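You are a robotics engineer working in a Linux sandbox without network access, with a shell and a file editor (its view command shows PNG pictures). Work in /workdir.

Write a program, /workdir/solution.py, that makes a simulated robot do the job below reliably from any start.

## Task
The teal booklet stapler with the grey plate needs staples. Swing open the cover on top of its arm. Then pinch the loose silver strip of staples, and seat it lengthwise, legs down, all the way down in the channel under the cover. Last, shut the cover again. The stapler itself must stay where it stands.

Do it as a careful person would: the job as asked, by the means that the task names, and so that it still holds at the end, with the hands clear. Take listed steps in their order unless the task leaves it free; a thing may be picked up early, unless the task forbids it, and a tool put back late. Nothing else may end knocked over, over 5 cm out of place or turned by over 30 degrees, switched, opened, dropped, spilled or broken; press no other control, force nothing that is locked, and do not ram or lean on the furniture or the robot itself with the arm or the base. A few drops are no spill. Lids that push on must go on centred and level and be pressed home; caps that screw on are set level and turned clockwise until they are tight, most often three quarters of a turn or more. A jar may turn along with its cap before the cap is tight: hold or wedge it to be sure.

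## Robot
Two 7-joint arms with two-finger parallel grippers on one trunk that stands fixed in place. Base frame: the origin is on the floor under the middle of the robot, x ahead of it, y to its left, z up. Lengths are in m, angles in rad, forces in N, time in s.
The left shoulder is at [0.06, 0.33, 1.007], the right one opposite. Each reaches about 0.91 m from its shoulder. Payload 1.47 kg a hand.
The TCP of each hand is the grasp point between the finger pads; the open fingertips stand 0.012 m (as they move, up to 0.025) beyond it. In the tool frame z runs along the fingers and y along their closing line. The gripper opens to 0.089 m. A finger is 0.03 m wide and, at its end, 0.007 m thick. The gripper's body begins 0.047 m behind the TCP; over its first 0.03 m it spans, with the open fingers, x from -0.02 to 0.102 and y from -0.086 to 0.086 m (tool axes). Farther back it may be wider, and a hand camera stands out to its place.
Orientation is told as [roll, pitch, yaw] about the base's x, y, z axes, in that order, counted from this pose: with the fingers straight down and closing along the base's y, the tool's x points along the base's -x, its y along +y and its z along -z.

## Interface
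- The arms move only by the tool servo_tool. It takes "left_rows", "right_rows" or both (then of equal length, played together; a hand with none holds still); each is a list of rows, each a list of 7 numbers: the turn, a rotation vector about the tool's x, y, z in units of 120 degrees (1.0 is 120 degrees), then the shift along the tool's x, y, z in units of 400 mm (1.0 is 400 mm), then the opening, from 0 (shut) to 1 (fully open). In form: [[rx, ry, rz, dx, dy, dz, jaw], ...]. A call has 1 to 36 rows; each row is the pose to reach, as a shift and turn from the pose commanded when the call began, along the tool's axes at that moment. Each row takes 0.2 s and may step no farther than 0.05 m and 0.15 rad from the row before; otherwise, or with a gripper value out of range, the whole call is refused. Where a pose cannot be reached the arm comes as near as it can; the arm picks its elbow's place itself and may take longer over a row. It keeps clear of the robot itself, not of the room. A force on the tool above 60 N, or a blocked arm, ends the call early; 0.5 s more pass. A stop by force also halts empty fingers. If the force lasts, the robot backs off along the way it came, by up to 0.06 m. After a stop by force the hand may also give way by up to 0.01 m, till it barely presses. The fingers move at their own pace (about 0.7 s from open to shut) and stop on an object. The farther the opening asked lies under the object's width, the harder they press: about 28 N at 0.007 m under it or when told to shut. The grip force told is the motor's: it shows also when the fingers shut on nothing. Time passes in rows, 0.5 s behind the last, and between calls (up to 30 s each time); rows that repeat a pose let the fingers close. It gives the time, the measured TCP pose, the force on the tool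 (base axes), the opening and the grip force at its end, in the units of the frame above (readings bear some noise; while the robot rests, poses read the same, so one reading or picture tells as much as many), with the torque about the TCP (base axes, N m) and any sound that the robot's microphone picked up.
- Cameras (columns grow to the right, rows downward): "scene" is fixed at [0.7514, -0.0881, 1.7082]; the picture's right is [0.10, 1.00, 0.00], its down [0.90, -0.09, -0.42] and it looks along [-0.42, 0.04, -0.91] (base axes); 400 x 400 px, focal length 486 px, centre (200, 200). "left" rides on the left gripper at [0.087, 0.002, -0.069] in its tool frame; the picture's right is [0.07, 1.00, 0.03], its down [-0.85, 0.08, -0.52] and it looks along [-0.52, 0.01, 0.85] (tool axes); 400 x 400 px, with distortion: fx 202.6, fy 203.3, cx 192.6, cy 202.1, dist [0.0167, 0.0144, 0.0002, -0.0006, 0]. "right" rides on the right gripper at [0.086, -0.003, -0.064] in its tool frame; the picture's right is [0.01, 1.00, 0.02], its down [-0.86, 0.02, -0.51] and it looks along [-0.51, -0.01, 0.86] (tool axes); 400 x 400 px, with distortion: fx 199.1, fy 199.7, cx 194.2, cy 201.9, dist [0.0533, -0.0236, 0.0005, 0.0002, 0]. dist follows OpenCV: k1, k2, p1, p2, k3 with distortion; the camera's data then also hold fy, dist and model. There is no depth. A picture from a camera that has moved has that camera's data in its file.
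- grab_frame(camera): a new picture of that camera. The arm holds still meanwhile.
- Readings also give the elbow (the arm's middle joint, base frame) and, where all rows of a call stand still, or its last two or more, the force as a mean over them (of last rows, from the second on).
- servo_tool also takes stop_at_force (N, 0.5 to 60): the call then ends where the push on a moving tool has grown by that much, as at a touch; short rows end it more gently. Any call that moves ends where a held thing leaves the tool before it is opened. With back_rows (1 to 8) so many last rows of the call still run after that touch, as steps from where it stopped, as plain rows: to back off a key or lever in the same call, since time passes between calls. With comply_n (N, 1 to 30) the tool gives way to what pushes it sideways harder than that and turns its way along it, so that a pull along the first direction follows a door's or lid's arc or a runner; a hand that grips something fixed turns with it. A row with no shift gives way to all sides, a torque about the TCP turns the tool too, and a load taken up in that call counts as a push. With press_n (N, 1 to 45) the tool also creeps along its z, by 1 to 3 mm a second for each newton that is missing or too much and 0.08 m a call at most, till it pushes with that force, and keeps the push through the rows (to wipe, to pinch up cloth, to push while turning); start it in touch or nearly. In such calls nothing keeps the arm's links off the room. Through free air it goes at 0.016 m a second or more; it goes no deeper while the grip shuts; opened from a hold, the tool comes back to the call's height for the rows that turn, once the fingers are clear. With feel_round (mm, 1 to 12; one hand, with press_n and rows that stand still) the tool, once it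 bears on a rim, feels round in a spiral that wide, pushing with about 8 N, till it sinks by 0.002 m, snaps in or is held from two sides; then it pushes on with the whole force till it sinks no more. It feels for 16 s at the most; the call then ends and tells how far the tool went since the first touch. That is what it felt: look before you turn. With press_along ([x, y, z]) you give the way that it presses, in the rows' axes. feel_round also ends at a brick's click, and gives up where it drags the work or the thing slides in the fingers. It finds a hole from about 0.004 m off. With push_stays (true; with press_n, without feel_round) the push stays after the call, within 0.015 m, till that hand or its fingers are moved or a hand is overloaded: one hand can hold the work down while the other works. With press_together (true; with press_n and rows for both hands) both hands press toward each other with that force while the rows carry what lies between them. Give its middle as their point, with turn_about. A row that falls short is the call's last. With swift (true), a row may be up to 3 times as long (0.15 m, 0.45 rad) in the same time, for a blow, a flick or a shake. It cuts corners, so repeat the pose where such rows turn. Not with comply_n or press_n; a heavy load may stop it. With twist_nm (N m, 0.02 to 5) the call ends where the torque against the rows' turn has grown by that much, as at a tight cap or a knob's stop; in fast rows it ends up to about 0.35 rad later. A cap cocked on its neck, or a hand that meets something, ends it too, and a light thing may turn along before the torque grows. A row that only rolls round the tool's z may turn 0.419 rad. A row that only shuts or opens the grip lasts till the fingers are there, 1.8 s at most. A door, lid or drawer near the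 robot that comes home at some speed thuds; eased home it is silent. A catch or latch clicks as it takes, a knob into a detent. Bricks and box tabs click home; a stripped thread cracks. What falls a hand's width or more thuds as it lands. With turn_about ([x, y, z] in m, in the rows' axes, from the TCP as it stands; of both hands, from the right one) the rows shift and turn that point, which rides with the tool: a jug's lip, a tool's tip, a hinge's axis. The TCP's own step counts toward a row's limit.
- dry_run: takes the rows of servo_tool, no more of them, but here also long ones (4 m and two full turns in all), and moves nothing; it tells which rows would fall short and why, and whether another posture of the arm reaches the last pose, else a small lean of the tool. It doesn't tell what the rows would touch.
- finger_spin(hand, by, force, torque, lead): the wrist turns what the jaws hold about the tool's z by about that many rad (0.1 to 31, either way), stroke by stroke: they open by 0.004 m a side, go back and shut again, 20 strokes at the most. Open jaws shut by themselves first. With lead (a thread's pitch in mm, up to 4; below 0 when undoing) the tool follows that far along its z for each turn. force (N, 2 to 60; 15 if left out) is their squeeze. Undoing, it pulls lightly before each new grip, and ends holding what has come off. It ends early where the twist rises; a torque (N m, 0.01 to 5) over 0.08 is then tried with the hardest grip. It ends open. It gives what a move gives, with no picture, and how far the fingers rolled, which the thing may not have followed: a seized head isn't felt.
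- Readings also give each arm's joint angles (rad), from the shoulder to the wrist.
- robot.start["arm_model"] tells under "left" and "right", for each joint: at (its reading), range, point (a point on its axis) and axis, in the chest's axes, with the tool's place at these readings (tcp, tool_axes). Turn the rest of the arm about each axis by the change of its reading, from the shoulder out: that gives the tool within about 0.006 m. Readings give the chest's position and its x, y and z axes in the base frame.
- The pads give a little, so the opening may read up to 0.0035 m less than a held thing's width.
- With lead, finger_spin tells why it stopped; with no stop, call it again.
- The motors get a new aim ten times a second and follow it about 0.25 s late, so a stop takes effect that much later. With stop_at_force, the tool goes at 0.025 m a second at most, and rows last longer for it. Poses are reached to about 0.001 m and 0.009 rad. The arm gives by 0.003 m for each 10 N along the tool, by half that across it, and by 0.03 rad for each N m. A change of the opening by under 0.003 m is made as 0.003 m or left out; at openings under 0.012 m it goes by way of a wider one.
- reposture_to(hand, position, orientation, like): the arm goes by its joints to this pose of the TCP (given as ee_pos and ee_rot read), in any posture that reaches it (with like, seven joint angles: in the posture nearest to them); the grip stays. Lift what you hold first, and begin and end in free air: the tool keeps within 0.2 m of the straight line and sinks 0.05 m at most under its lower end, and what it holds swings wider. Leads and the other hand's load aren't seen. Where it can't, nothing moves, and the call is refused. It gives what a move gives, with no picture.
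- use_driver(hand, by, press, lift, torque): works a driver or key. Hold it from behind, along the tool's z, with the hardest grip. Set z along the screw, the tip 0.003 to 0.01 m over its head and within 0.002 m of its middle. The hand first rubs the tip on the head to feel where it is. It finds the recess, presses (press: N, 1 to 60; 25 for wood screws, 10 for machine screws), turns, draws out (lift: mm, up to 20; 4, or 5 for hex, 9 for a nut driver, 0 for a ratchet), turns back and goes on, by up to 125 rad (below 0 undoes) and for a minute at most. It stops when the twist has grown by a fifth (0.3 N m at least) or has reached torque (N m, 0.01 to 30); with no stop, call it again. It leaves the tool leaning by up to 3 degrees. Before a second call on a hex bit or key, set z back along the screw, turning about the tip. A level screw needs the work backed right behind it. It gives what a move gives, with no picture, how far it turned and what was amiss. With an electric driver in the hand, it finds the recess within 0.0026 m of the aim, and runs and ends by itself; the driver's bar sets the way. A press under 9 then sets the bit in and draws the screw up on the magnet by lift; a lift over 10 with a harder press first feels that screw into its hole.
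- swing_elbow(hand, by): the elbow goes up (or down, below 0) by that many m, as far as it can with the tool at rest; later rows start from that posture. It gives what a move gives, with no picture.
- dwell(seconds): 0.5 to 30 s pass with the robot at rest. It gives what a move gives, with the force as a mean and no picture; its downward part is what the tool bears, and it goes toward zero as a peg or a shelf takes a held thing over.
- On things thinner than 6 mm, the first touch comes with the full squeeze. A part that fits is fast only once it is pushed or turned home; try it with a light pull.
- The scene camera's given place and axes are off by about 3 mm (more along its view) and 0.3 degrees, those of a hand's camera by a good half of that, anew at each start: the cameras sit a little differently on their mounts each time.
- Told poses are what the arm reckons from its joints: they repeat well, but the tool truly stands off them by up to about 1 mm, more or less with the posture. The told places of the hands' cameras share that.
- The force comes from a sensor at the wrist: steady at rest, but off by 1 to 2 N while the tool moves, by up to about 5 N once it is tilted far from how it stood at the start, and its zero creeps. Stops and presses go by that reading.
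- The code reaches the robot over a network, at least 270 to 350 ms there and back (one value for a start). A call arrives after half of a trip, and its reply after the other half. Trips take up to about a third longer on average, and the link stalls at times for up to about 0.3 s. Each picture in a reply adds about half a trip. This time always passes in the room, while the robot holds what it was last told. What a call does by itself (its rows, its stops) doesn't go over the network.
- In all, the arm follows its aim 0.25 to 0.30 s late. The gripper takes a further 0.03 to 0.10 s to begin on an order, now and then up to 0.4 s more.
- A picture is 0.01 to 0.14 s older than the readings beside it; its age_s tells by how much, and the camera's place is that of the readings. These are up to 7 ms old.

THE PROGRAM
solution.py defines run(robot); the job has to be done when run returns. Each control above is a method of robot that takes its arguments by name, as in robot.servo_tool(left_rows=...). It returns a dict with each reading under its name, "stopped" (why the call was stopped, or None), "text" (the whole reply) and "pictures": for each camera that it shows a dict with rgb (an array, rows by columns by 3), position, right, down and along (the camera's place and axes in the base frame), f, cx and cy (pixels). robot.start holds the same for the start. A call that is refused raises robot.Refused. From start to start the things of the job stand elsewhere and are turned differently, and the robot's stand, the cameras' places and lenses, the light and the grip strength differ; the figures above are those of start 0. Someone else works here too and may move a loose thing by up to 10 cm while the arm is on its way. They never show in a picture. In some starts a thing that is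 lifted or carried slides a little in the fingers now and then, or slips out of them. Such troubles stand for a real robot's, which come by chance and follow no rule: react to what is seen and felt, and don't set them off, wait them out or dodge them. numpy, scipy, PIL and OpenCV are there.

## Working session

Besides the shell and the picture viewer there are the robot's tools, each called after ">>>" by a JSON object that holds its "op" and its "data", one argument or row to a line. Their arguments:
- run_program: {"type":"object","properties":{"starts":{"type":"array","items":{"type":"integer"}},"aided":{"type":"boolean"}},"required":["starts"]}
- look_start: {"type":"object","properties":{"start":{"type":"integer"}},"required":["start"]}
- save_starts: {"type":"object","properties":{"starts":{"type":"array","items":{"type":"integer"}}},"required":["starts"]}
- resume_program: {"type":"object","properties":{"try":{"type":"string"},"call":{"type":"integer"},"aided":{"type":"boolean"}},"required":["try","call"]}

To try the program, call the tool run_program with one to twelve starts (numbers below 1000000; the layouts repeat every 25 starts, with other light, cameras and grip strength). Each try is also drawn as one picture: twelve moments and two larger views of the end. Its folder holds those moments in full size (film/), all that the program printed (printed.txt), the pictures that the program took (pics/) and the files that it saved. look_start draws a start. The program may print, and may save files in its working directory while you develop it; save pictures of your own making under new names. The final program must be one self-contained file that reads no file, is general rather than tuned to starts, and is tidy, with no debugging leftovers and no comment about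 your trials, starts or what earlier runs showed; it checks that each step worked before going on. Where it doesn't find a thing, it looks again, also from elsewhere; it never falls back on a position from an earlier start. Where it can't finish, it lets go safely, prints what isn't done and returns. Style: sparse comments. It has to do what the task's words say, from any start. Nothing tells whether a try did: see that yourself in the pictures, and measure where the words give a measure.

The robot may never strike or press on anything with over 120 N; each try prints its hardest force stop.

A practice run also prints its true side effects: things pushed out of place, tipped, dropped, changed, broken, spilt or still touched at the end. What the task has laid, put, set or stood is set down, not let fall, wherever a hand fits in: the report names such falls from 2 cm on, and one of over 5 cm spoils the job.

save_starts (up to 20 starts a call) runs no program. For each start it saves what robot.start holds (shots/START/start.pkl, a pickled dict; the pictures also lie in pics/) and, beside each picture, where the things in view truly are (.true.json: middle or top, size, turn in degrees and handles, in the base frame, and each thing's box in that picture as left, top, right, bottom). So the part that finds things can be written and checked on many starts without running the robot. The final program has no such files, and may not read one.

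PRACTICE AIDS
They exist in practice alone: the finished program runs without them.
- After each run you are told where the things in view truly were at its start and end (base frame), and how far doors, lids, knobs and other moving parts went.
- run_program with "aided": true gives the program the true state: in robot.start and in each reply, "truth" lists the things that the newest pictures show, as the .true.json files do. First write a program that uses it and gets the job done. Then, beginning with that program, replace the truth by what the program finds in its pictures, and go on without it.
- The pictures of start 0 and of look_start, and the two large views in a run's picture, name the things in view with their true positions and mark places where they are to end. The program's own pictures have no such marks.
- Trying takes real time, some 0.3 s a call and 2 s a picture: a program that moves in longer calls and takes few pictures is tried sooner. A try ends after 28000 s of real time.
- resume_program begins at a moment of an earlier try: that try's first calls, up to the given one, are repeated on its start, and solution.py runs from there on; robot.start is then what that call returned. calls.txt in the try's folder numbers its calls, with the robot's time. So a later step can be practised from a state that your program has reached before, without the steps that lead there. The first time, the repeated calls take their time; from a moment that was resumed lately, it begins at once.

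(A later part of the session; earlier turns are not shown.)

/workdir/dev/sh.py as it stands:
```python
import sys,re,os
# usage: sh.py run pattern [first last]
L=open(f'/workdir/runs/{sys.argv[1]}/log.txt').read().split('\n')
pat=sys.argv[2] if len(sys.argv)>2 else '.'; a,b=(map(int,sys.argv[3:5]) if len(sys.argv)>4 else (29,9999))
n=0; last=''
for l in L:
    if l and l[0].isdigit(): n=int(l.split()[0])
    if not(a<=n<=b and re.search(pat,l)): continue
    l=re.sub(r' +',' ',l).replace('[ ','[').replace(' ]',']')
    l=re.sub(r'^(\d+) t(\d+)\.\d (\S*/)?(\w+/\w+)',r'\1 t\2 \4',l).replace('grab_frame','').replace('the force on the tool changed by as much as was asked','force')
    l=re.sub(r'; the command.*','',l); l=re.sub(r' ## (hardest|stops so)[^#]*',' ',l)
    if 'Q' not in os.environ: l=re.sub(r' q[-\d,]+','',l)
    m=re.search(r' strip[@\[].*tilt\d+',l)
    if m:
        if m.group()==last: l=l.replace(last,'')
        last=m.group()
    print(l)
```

```bash
cd /workdir; Q=1 python dev/sh.py 105_start17 '.' 40 56 | grep -v "dry_run[^#]*$" | cut -c1-230; Q=1 python dev/sh.py 105_start17 'hold_plate/touch|swing_up/travel|arrived|PRINT' 170 310 | grep -v "dry_run[^#]*$" | cut -c1-170 | head -30;  python dev/sh.py 105_start307 'pry_catch.*(push|touch|relax)|fit|shut_cover/push|proud' 50 300 | cut -c1-130
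```

```text
40 t63 hold_plate/touch r13 p[689.4 -107.9 828.2] f[0.2 -0.1 0.6] op0.0000 q27,48,-12,70,10,63,31 cov-0 strip[774 -47 795] yaw103 tilt0 ## stopped in row 12 (right hand): force
42 t67 pry_catch/travel l10 p[457.4 254. 1169.9] f[-0.5 0.1 1.] op0.0000 q5,-41,7,135,-2,49,-23 cov-0
44 t70 pry_catch/travel l10 p[565.1 70.1 1170.4] f[-0.1 -1.1 2.] op0.0000 q40,-15,-10,133,12,-2,-48 cov-0
46 t74 pry_catch/travel l10 p[618.4 -21.3 1030.3] f[-0.6 -0.8 2.] op0.0000 q149,-43,-107,127,7,-36,-76 cov-0
47 t76 pry_catch/travel swing_elbow q162,-30,-130,126,-15,-37,-43 cov-0
49 t77 pry_catch/travel l2 p[618.4 -22. 973.7] f[-0.4 -0.9 1.4] op0.0000 q165,-39,-131,126,-13,-43,-52 cov-0
50 t79 pry_catch/travel swing_elbow q168,-37,-136,126,-15,-44,-47 cov-0
52 t80 pry_catch/travel l2 p[618.9 -21.7 917.5] f[-0.4 -0.9 2.1] op0.0000 q166,-50,-132,124,-13,-48,-60 cov-0
53 t82 pry_catch/travel swing_elbow q173,-45,-142,124,-17,-50,-48 cov-0
55 t84 pry_catch/travel l2 p[618.7 -21.3 861.5] f[-0.3 -0.9 2.4] op0.0000 q169,-59,-137,121,-17,-53,-61 cov-0
 arrived left slew 48 room 25 off [-0.4 0.7 0.7]
56 t84 open_cover/pry_catch  cov-0
 fit [496.9 -78.1 839.4 -1.2 -0.5] d [1.9 -1.2 0.4 0. 0.] ag 0.58 err [1.9 -1.1 -0.6 -0.1 -0.5]
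 arrived right slew 13 room 29 off [0.5 0.4 -0.8]
171 t259 hold_plate/touch r13 p[690.1 -115.2 829.3] f[-0.3 -0.1 1.2] op0.0000 q21,44,-9,78,25,57,17 cov2 strip[774 -47 795] yaw103 tilt0 ## stopped in row 11 (right hand)
173 t263 swing_up/travel l10 p[469.4 184.1 1169.3] f[-0.2 -0.2 0.1] op0.0460 q-21,-31,32,116,13,67,8 cov2 
175 t267 swing_up/travel l10 p[592.3 -79.5 1169.9] f[-1. 0. 0.5] op0.0460 q7,31,60,66,-57,78,60 cov2 
176 t268 swing_up/travel swing_elbow q24,23,30,68,-39,70,54 cov2
177 t268 swing_up/travel dry_run cov2 ## left hand would fall short: row 5, 6, 7, 8, 9 (row 5: the arm would meet the other arm; short by 0.02 m and 0.0 rad; another post
 PRINT Could not open the cover: the arm does not reach.
 arrived left slew 7 room 257 off [-0.6 -0.3 0.7]
 arrived right slew -12 room 329 off [0.2 0.4 0.1]
 arrived left slew 7 room 263 off [-0.7 0.4 0.3]
 arrived right slew 8 room 90 off [0.5 0.6 2.2]
 arrived right slew 9 room 30 off [-0. 0.5 -0.3]
230 t350 hold_plate/touch r13 p[689.9 -115.1 829.4] f[-0.1 -0.6 0.9] op0.0000 q13,44,2,79,16,54,22 cov2 ## stopped in row 11 (right hand): force
232 t354 swing_up/travel l10 p[469.6 184. 1170.7] f[-0.4 -0.2 0.] op0.0460 q6,-26,13,116,-2,66,20 cov2 
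234 t358 swing_up/travel l10 p[593.1 -77.9 1172.] f[-0.4 -0.2 0.8] op0.0460 q23,23,32,67,-40,71,55 cov2 
235 t358 swing_up/travel dry_run cov2 ## left hand would fall short: row 5, 6, 7, 8, 9 (row 5: the arm would meet the other arm; short by 0.009 m and 0.0 rad; another pos
 PRINT Could not open the cover: the arm does not reach.
 arrived left slew 6 room 267 off [-0.3 0.1 0.2]
 arrived right slew -6 room 327 off [0.6 0.9 -0.8]
 arrived left slew 4 room 231 off [-0.2 1.1 -0.2]
 arrived right slew 4 room 87 off [0.3 -0.1 -1.]
 arrived right slew 4 room 29 off [-0.4 0.3 -1.6]
288 t440 hold_plate/touch r13 p[690.2 -115.3 829.3] f[-0.3 -0.7 1.2] op0.0000 q6,44,12,79,8,54,26 cov2 ## stopped in row 10 (right hand): force
290 t444 swing_up/travel l10 p[471.1 183.5 1170.] f[-0.4 -0.6 -0.3] op0.0464 q1,-26,17,116,0,66,18 cov2 
292 t447 swing_up/travel l10 p[593.4 -79.9 1169.6] f[-0.8 -0.2 0.6] op0.0464 q20,25,37,67,-43,72,56 cov2 
294 t450 swing_up/travel l9 p[593.7 -80. 926.4] f[-0.8 -0.4 0.8] op0.0464 q18,30,30,97,-58,43,80 cov2 
 arrived left slew 34 room 85 off [-0. -0.5 0.3]
 fit [503.1 -119.7 837.8 3.3 -0.3] d [0.4 -0.1 -0.2 0.2 0.1] ag 0.84 err [0.1 0.3 -0.2 0.3 -0.3]
52 t84 pry_catch/touch r13 p[659.8 -144.1 855.6] f[-1.4 -0.8 -0.3] op0.0000 cov0 strip[805 -81 793] yaw126 tilt0 ## stopped in row
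53 t86 pull_catch/push l6 p[677.8 -68.8 826.6] f[1.4 -0.7 6.9] op0.0000 cov-0
54 t88 pull_catch/push l6 p[677.6 -68.6 826.5] f[0.5 -1. 14.2] op0.0000 cov0
55 t90 pull_catch/push l7 p[677.2 -68.4 826.2] f[-0.2 -1.3 24.5] op0.0000 cov0
56 t93 pull_catch/push l6 p[677. -68.3 826.] f[0. -0.9 30.4] op0.0000 cov0
57 t94 pull_catch/push r4 p[659.8 -144.4 856.] f[-3.1 -2.6 -2.9] op0.0000 cov0
58 t96 pull_catch/push r4 p[659.8 -144.1 856.] f[-2.4 -2.4 -13.1] op0.0000 cov0
59 t98 pull_catch/push r5 p[659. -145.6 856.6] f[1.6 -0.9 -0.7] op0.0000 cov0
60 t100 pull_catch/push r7 p[659.2 -145.4 857.4] f[-2.2 -1.3 -16.1] op0.0000 cov0
61 t102 pull_catch/push r5 p[659. -145.6 857.1] f[1.8 -0.5 -15.2] op0.0000 cov0
62 t104 pull_catch/push r4 p[658.9 -145. 857.9] f[1.5 -0.7 -22.9] op0.0000 cov0
63 t105 pull_catch/push r4 p[658.2 -146.4 858.] f[0.8 -2.3 -20.2] op0.0000 cov0
64 t107 pull_catch/push r4 p[657.8 -146.2 858.5] f[3.3 -0.4 -23.2] op0.0000 cov0
65 t109 pull_catch/push r5 p[657.6 -145.1 860.2] f[2.6 0.5 -25.] op0.0000 cov0
66 t111 pull_catch/push r5 p[657.6 -144.8 862.6] f[2.4 0.3 -25.5] op0.0000 cov0
67 t112 pry_catch/relax r2 p[658.4 -146.6 858.6] f[1.3 -3.3 -19.3] op0.0000 cov0
78 t134 release_plate/relax l7 p[675. -70. 826.7] f[0.8 0.4 2.6] op0.0000 cov3
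 fit [498.8 -116.4 837.8 1.9 6.] d [-4.2 3.3 -0. -1.4 -1.] ag 0.82 err [0.8 0.6 -0.2 -0. 3.4]
 fit [498.1 -116.3 837.6 1.8 6.] d [-0.7 0.1 -0.2 -0.1 0.] ag 0.71 err [0.1 0.7 -0.4 -0.1 3.4]
 fit [499. -116.2 837.7 2.1 5.6] d [0.9 0.1 0.1 0.3 -0.4] ag 0.68 err [1. 0.8 -0.3 0.1 3.]
 fit [497.7 -115.2 838.1 2. 91.9] d [-1.4 1.1 0.4 -0. -0.1] ag 0.77 err [0.7 0.8 0.1 0.1 0.]
 fit [497.8 -115.9 838.1 2.2 91.9] d [0.1 -0.8 -0. 0.2 0.] ag 0.91 err [0.8 0.1 0.1 0.3 0.]
 fit [497.7 -116. 838. 2.3 91.9] d [-0.1 -0.1 -0.1 0. -0.] ag 0.88 err [0.7 -0. -0. 0.3 0.]
 proud 6.5
271 t473 shut_cover/push r6 p[631.6 -112.7 907.3] f[0.3 0.5 8.9] op0.0000 cov2 strip[79468 21705 -100007] yaw-178 tilt11
272 t475 shut_cover/push r5 p[631.5 -112.8 907.1] f[0.4 0.2 12.4] op0.0000 cov2
273 t477 shut_cover/push r5 p[631.7 -112.6 906.1] f[2.7 0.8 16.2] op0.0000 cov2 arm0
274 t479 shut_cover/push r5 p[632.1 -112.7 904.] f[2.6 0.3 18.] op0.0000 cov2 arm1
275 t481 shut_cover/push r5 p[632.8 -112.5 901.1] f[3.1 0.4 20.4] op0.0000 cov2 arm2
276 t483 shut_cover/push r6 p[632.5 -113.2 897.4] f[2.9 1.4 23.9] op0.0000 cov2 arm4
277 t486 shut_cover/push r12 p[633.1 -113.4 893.2] f[3.3 1.9 27.1] op0.0000 cov2 arm6
278 t489 shut_cover/push r12 p[633.1 -113.6 888.6] f[3.4 0.9 30.8] op0.0000 cov2 arm8
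279 t493 shut_cover/push r12 p[633.5 -113.6 884.4] f[4.7 1.1 34.6] op0.0000 cov2 arm9
280 t496 shut_cover/push r13 p[634.1 -113.7 881.7] f[3.3 1.6 36.1] op0.0000 cov2 arm10 ## heard: thud
281 t500 shut_cover/push r15 p[633.6 -113.7 878.] f[1.9 0.8 35.4] op0.0000 cov-0 arm10 ## heard: click
 proud 0.1
```

```bash
cd /workdir && ls && wc -l src/* && cat build.sh && cat src/a_geom.py src/c_table.py
```

```text
build.sh
dev
pics
runs
shots
solution.py
src
src_v1
src_v2
start0
  131 src/a_geom.py
  175 src/b_stapler.py
  122 src/c_table.py
  133 src/d_strip.py
  230 src/e_hand.py
  626 src/f_job.py
 1417 total
#!/bin/sh
cd /workdir
cat src/*.py "$@" > solution.py
python -m py_compile solution.py && rm -rf __pycache__
"""Load the teal booklet stapler: open its cover, seat the strip of staples, shut the cover."""
import collections
import contextlib
import copy
import itertools

import cv2
import numpy as np
from scipy import ndimage, optimize, spatial
from scipy.spatial.transform import Rotation

X, Y, Z = np.eye(3)
DEG = np.pi / 180


# ---------------------------------------------------------------- geometry and pictures

def turn(axis, angle):
    return Rotation.from_rotvec(np.multiply(axis, angle)).as_matrix()


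def wrap(angle, period=2 * np.pi):
    return (angle + period / 2) % period - period / 2


def unit(v):
    return v / np.maximum(np.linalg.norm(v, axis=-1, keepdims=True), 1e-12)


def corners(low, high):
    return np.array(list(itertools.product(*zip(low, high))), float)


def tip_length(opening):
    """How far the fingertips stand beyond the TCP."""
    return np.interp(opening, [0.025, 0.045, 0.06, 0.072, 0.089], [0.0255, 0.0242, 0.0216, 0.0186, 0.0125])


def sample(image, uv):
    """Bilinear lookup, zero outside the picture."""
    flat = uv.reshape(-1, 2).astype(np.float32)
    count = len(flat)
    padded = np.pad(flat, ((0, 1024 - count % 1024), (0, 0))).reshape(-1, 1024, 2)
    values = cv2.remap(image, padded, None, cv2.INTER_LINEAR)
    return values.reshape(-1, *image.shape[2:])[:count].reshape(*uv.shape[:-1], *image.shape[2:])


def chroma(rgb):
    logs = np.log(rgb + 6.0)
    return logs - logs.mean(-1, keepdims=True)


class View:
    """A picture of a hand's camera, with the fingers masked out."""

    def __init__(self, picture, hand):
        self.hand = hand.name
        self.rgb = np.asarray(picture["rgb"], np.float32)
        self.tcp, self.tool, self.opening = hand.pos, hand.rot, hand.opening
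        self.origin = np.array(picture["position"], float) + hand.rot @ hand.mount_error
        u, _, v = np.linalg.svd([picture["right"], picture["down"], picture["along"]])
        self.axes = u @ v
        self.focal = np.array([picture["f"], picture.get("fy", picture["f"])])
        self.centre = np.array([picture["cx"], picture["cy"]])
        self.dist = picture.get("dist", np.zeros(5))
        self.clear = self._clear_of_hand()

    def _clear_of_hand(self):
        hidden = np.ones(self.rgb.shape[:2], np.uint8)
        hidden[1:-1, 1:-1] = 0
        gap, tip = self.opening / 2, tip_length(self.opening)
        pad = corners((-0.015, gap, tip - 0.04), (0.015, gap + 0.007, tip))
        knuckle = corners((-0.011, gap + 0.003, tip - 0.055), (0.011, gap + 0.015, tip - 0.014))
        link = np.vstack([corners((-0.018, gap, tip - 0.06), (0.018, gap + 0.021, tip - 0.044)),
                          corners((-0.018, 0.012, -0.085), (0.018, 0.06, -0.06))])
        body = corners((0.02, 0.0, -0.07), (0.038, 0.06, -0.052))
        for part, side in itertools.product((pad, knuckle, link, body), (1, -1)):
            uv = self.project(self.tcp + (part * [1, side, 1]) @ self.tool.T, limit=np.inf)
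            cv2.fillConvexPoly(hidden, cv2.convexHull(np.round(uv).astype(np.int32)), 1)
        return 1.0 - cv2.dilate(hidden, np.ones((9, 9))).astype(np.float32)

    def project(self, points, limit=2.4):
        local = (points - self.origin) @ self.axes.T
        xy = local[..., :2] / np.maximum(local[..., 2:], 1e-3)
        x, y = xy[..., 0], xy[..., 1]
        outside = x * x + y * y > limit
        r2 = np.minimum(x * x + y * y, 2.4)
        k1, k2, p1, p2, k3 = self.dist
        gain = 1 + r2 * (k1 + r2 * (k2 + r2 * k3))
        bent = np.stack([x * gain + 2 * p1 * x * y + p2 * (r2 + 2 * x * x),
                         y * gain + 2 * p2 * x * y + p1 * (r2 + 2 * y * y)], -1)
        return np.where(outside[..., None], -999.0, bent * self.focal + self.centre)

    def colours(self, points):
        """The colours at these points, and which of the points are in sight."""
        uv = self.project(points)
        return sample(self.rgb, uv), sample(self.clear, uv) > 0.99


class Grid:
    """A level raster in the base frame."""

    def __init__(self, low, high, step):
        self.low, self.step = np.array(low, float), step
        self.xy = np.stack(np.meshgrid(*(np.arange(a, b, step) for a, b in zip(low, high)), indexing="ij"), -1)

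    def at(self, z):
        return np.dstack([self.xy, np.full(self.xy.shape[:2], z)])

    def lookup(self, raster, points):
        return sample(raster.astype(np.float32), ((points[..., :2] - self.low) / self.step)[..., ::-1])


def masked_median(values, seen):
    """Median over the first axis, counting only what is seen."""
    ordered = np.sort(np.where(seen, values, np.inf), axis=0)
    count = np.broadcast_to(seen, values.shape).sum(0)
    middle = np.stack([np.maximum(count - 1, 0) // 2, count // 2])
    return np.where(count > 0, np.take_along_axis(ordered, middle, 0).mean(0), 0.0)


def patch_kernel(patches, yaw, step):
    """A filter that averages over weighted rectangles (x0, x1, y0, y1, weight) turned by yaw."""
    reach = max(np.hypot(max(-p[0], p[1]), max(-p[2], p[3])) for p in patches)
    ticks = np.arange(-int(reach / step) - 1, int(reach / step) + 2) * step
    x, y = np.moveaxis(np.stack(np.meshgrid(ticks, ticks, indexing="ij"), -1) @ turn(Z, yaw)[:2, :2], -1, 0)
    kernel = np.zeros(x.shape, np.float32)
    for x0, x1, y0, y1, weight in patches:
        inside = np.clip(np.minimum.reduce([x - x0, x1 - x, y - y0, y1 - y]) / step + 0.5, 0, 1)
        kernel += weight * inside / inside.sum()
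    return kernel


# ---------------------------------------------------------------- the table and what stands on it

AREA = (0.25, -0.65), (0.95, 0.65)


def top_views(views, points):
    rgb, seen = zip(*(view.colours(points) for view in views))
    return np.array(rgb), np.array(seen)


def table_height(views):
    """The level at which the pictures agree best."""
    grid = Grid((0.42, -0.3), (0.78, 0.3), 0.004)

    def disagreement(z):
        rgb, seen = top_views(views, grid.at(z))
        logs = np.log(rgb.sum(-1) + 20)
        detail = logs - ndimage.uniform_filter(logs, (1, 7, 7))
        seen = ndimage.minimum_filter(seen, (1, 7, 7))
        seen &= seen.sum(0) > 1
        return np.minimum(abs(detail - (detail * seen).sum(0) / np.maximum(seen.sum(0), 1)), 0.1)[seen].mean()

    rough = min(np.arange(0.70, 0.92, 0.005), key=disagreement)
    return min(rough + np.arange(-0.004, 0.0041, 0.001), key=disagreement)


def stapler_guesses(views, table, count=3):
    """Poses where a pale square has something teal behind it."""
    grid = Grid(*AREA, 0.005)
    rgb, seen = top_views(views, grid.at(table + PLATE_TOP - FOOT))
    top = masked_median(rgb, seen[..., None]).astype(np.float32)
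    pale = np.log(top.min(-1) + 10)
    pale = np.clip((pale - np.median(pale[seen.sum(0) > 2])) / 0.4, 0, 1)
    teal = ((tealness(rgb) * seen).sum(0) / np.maximum(seen.sum(0), 1)).astype(np.float32)
    square = [(-0.03, 0.09, -0.075, 0.075, 1), (0.102, 0.12, -0.08, 0.08, -0.2),
              (-0.06, 0.1, 0.085, 0.1, -0.2), (-0.06, 0.1, -0.1, -0.085, -0.2),
              (-0.085, -0.067, 0.03, 0.08, -0.1), (-0.085, -0.067, -0.08, -0.03, -0.1)]
    bar = [(-0.16, -0.065, -0.02, 0.02, 1), (-0.16, 0.0, 0.05, 0.08, -0.3), (-0.16, 0.0, -0.08, -0.05, -0.3)]
    yaws = np.arange(-180, 180, 4) * DEG
    scores = np.array([cv2.filter2D(pale, -1, patch_kernel(square, yaw, grid.step))
                       + cv2.filter2D(teal, -1, patch_kernel(bar, yaw, grid.step)) for yaw in yaws])
    for _ in range(count):
        k, i, j = np.unravel_index(np.argmax(scores), scores.shape)
        scores[:, np.linalg.norm(grid.xy - grid.xy[i, j], axis=-1) < 0.06] = -1
        yield np.array([*(grid.xy[i, j] - 0.15 * turn(Z, yaws[k])[:2, 0]), table - FOOT, yaws[k], 0.0])


class Table:
    """The table's level, its colour and the plate's in each camera, and how high things stand on it."""

    def __init__(self, views, stapler):
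        self.z = stapler[2] + FOOT
        self.wood, self.grey = {}, {}
        around = Grid(stapler[:2] - [0.0, 0.3], stapler[:2] + [0.25, 0.3], 0.005).at(self.z)
        plate = stapler[:3] + Grid((0.13, -0.07), (0.24, 0.07), 0.005).at(PLATE_TOP) @ turn(Z, stapler[3]).T
        for hand in {view.hand for view in views}:
            for colours, points in ((self.wood, around), (self.grey, plate)):
                rgb, seen = top_views([view for view in views if view.hand == hand], points)
                colours[hand] = np.median(rgb[seen], 0) if seen.any() else np.full(3, 200.0)
        self.grid = Grid(*AREA, 0.01)
        self.heights = self._relief(views)
        raised = (self.heights > 0.025) & ~np.any(over_stapler(stapler, self.grid.xy, 0.035), 0)
        solid = raised[..., None] & (np.arange(-0.005, 0.6, self.grid.step) < self.heights[..., None])
        self.gaps = ndimage.distance_transform_edt(~solid, sampling=self.grid.step)
        rgb, seen = top_views(views, self.grid.at(self.z))
        grey, off = (masked_median(np.array(a), seen) for a in zip(*map(self.greyness, views, rgb)))
        self.wooden = (abs(grey) < 0.5) & (off < 0.4) & seen.any(0) & ~raised

    def distance(self, points):
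        """How far the points are from everything on the table but the stapler."""
        cells = (points - [*self.grid.low, self.z]) / self.grid.step
        return ndimage.map_coordinates(self.gaps, cells.T, order=1, mode="nearest")

    def bare(self, point):
        """The share of bare wood round a point."""
        return self.wooden[np.linalg.norm(self.grid.xy - point[:2], axis=-1) < 0.04].sum() / 50

    def greyness(self, view, rgb):
        """Colour as a step from wood (0) to grey (1), and how far it lies off that line."""
        wood = chroma(self.wood[view.hand])
        span = chroma(self.grey[view.hand]) - wood
        tint = (chroma(rgb) - wood) / np.linalg.norm(span)
        return tint @ unit(span), np.linalg.norm(np.cross(tint, unit(span)), axis=-1)

    def _relief(self, views):
        """Stereo between the pictures; a spot counts where several of them find it raised."""
        plan = Grid(np.subtract(AREA[0], 0.1), np.add(AREA[1], 0.1), 0.005)
        rgb, seen = top_views(views, plan.at(self.z))
        woods = np.array([self.wood[view.hand] for view in views], np.float32)[:, None, None]
        looks = 2 * (chroma(rgb) - chroma(woods)) + np.log((rgb + 20) / (woods + 20))
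        looks -= 0.6 * ndimage.uniform_filter(looks * seen[..., None], (1, 9, 9, 1))
        looks = np.concatenate([looks, seen[..., None]], -1).astype(np.float32)
        levels = np.r_[-self.z, -0.65, -0.5, -0.35, -0.2, -0.1, np.arange(0, 0.285, 0.01)]
        support = np.zeros((len(levels), *self.grid.xy.shape[:2]), int)
        eyes = np.array([view.origin - [*plan.low, self.z] for view in views])

        def mismatch(own, others, level):
            total, weight = 0.0, 1e-6
            for other in others:
                mine, theirs = 1 - level / eyes[[own, other], 2]
                shift = (eyes[own] * (1 - mine) - eyes[other] * (1 - theirs))[1::-1] / plan.step
                moved = cv2.warpAffine(looks[other], np.c_[np.eye(2) * mine, shift] / theirs, seen.shape[:0:-1],
                                       flags=cv2.INTER_LINEAR | cv2.WARP_INVERSE_MAP)
                both = ((moved[..., 3] > 0.99) & seen[own]).astype(np.float32)
                miss = cv2.transform(cv2.absdiff(moved, looks[own]), np.array([[1, 1, 1, 0]]) / 3)
                total, weight = total + np.minimum(miss, 0.4) * both, weight + both
            total, weight = cv2.blur(total, (7, 7)), cv2.blur(weight, (7, 7))
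            return np.where(weight > 1.7, total / weight, float(level != 0))

        for own, eye in enumerate(eyes):
            others = np.argsort(np.linalg.norm(eyes - eye, axis=1))[1:6]
            costs = np.array([mismatch(own, others, level) for level in levels])
            best = costs.argmin(0)
            raised = costs.min(0) < np.minimum(0.75 * costs[levels <= 0].min(0) - 0.012, 0.25)
            raised &= seen[own] & (best < len(levels) - 1)
            xy = eye[:2] + (plan.xy[raised] - plan.low - eye[:2]) * (1 - levels[best[raised], None] / eye[2])
            cells = np.c_[best[raised], (xy + plan.low - self.grid.low) / self.grid.step]
            counts = np.histogramdd(cells, [np.arange(n + 1) - 0.5 for n in support.shape])[0]
            support += ndimage.uniform_filter(counts, 3) * 27 > 4.5
        return ((support > 2) * np.maximum(levels, 0)[:, None, None]).max(0)
```

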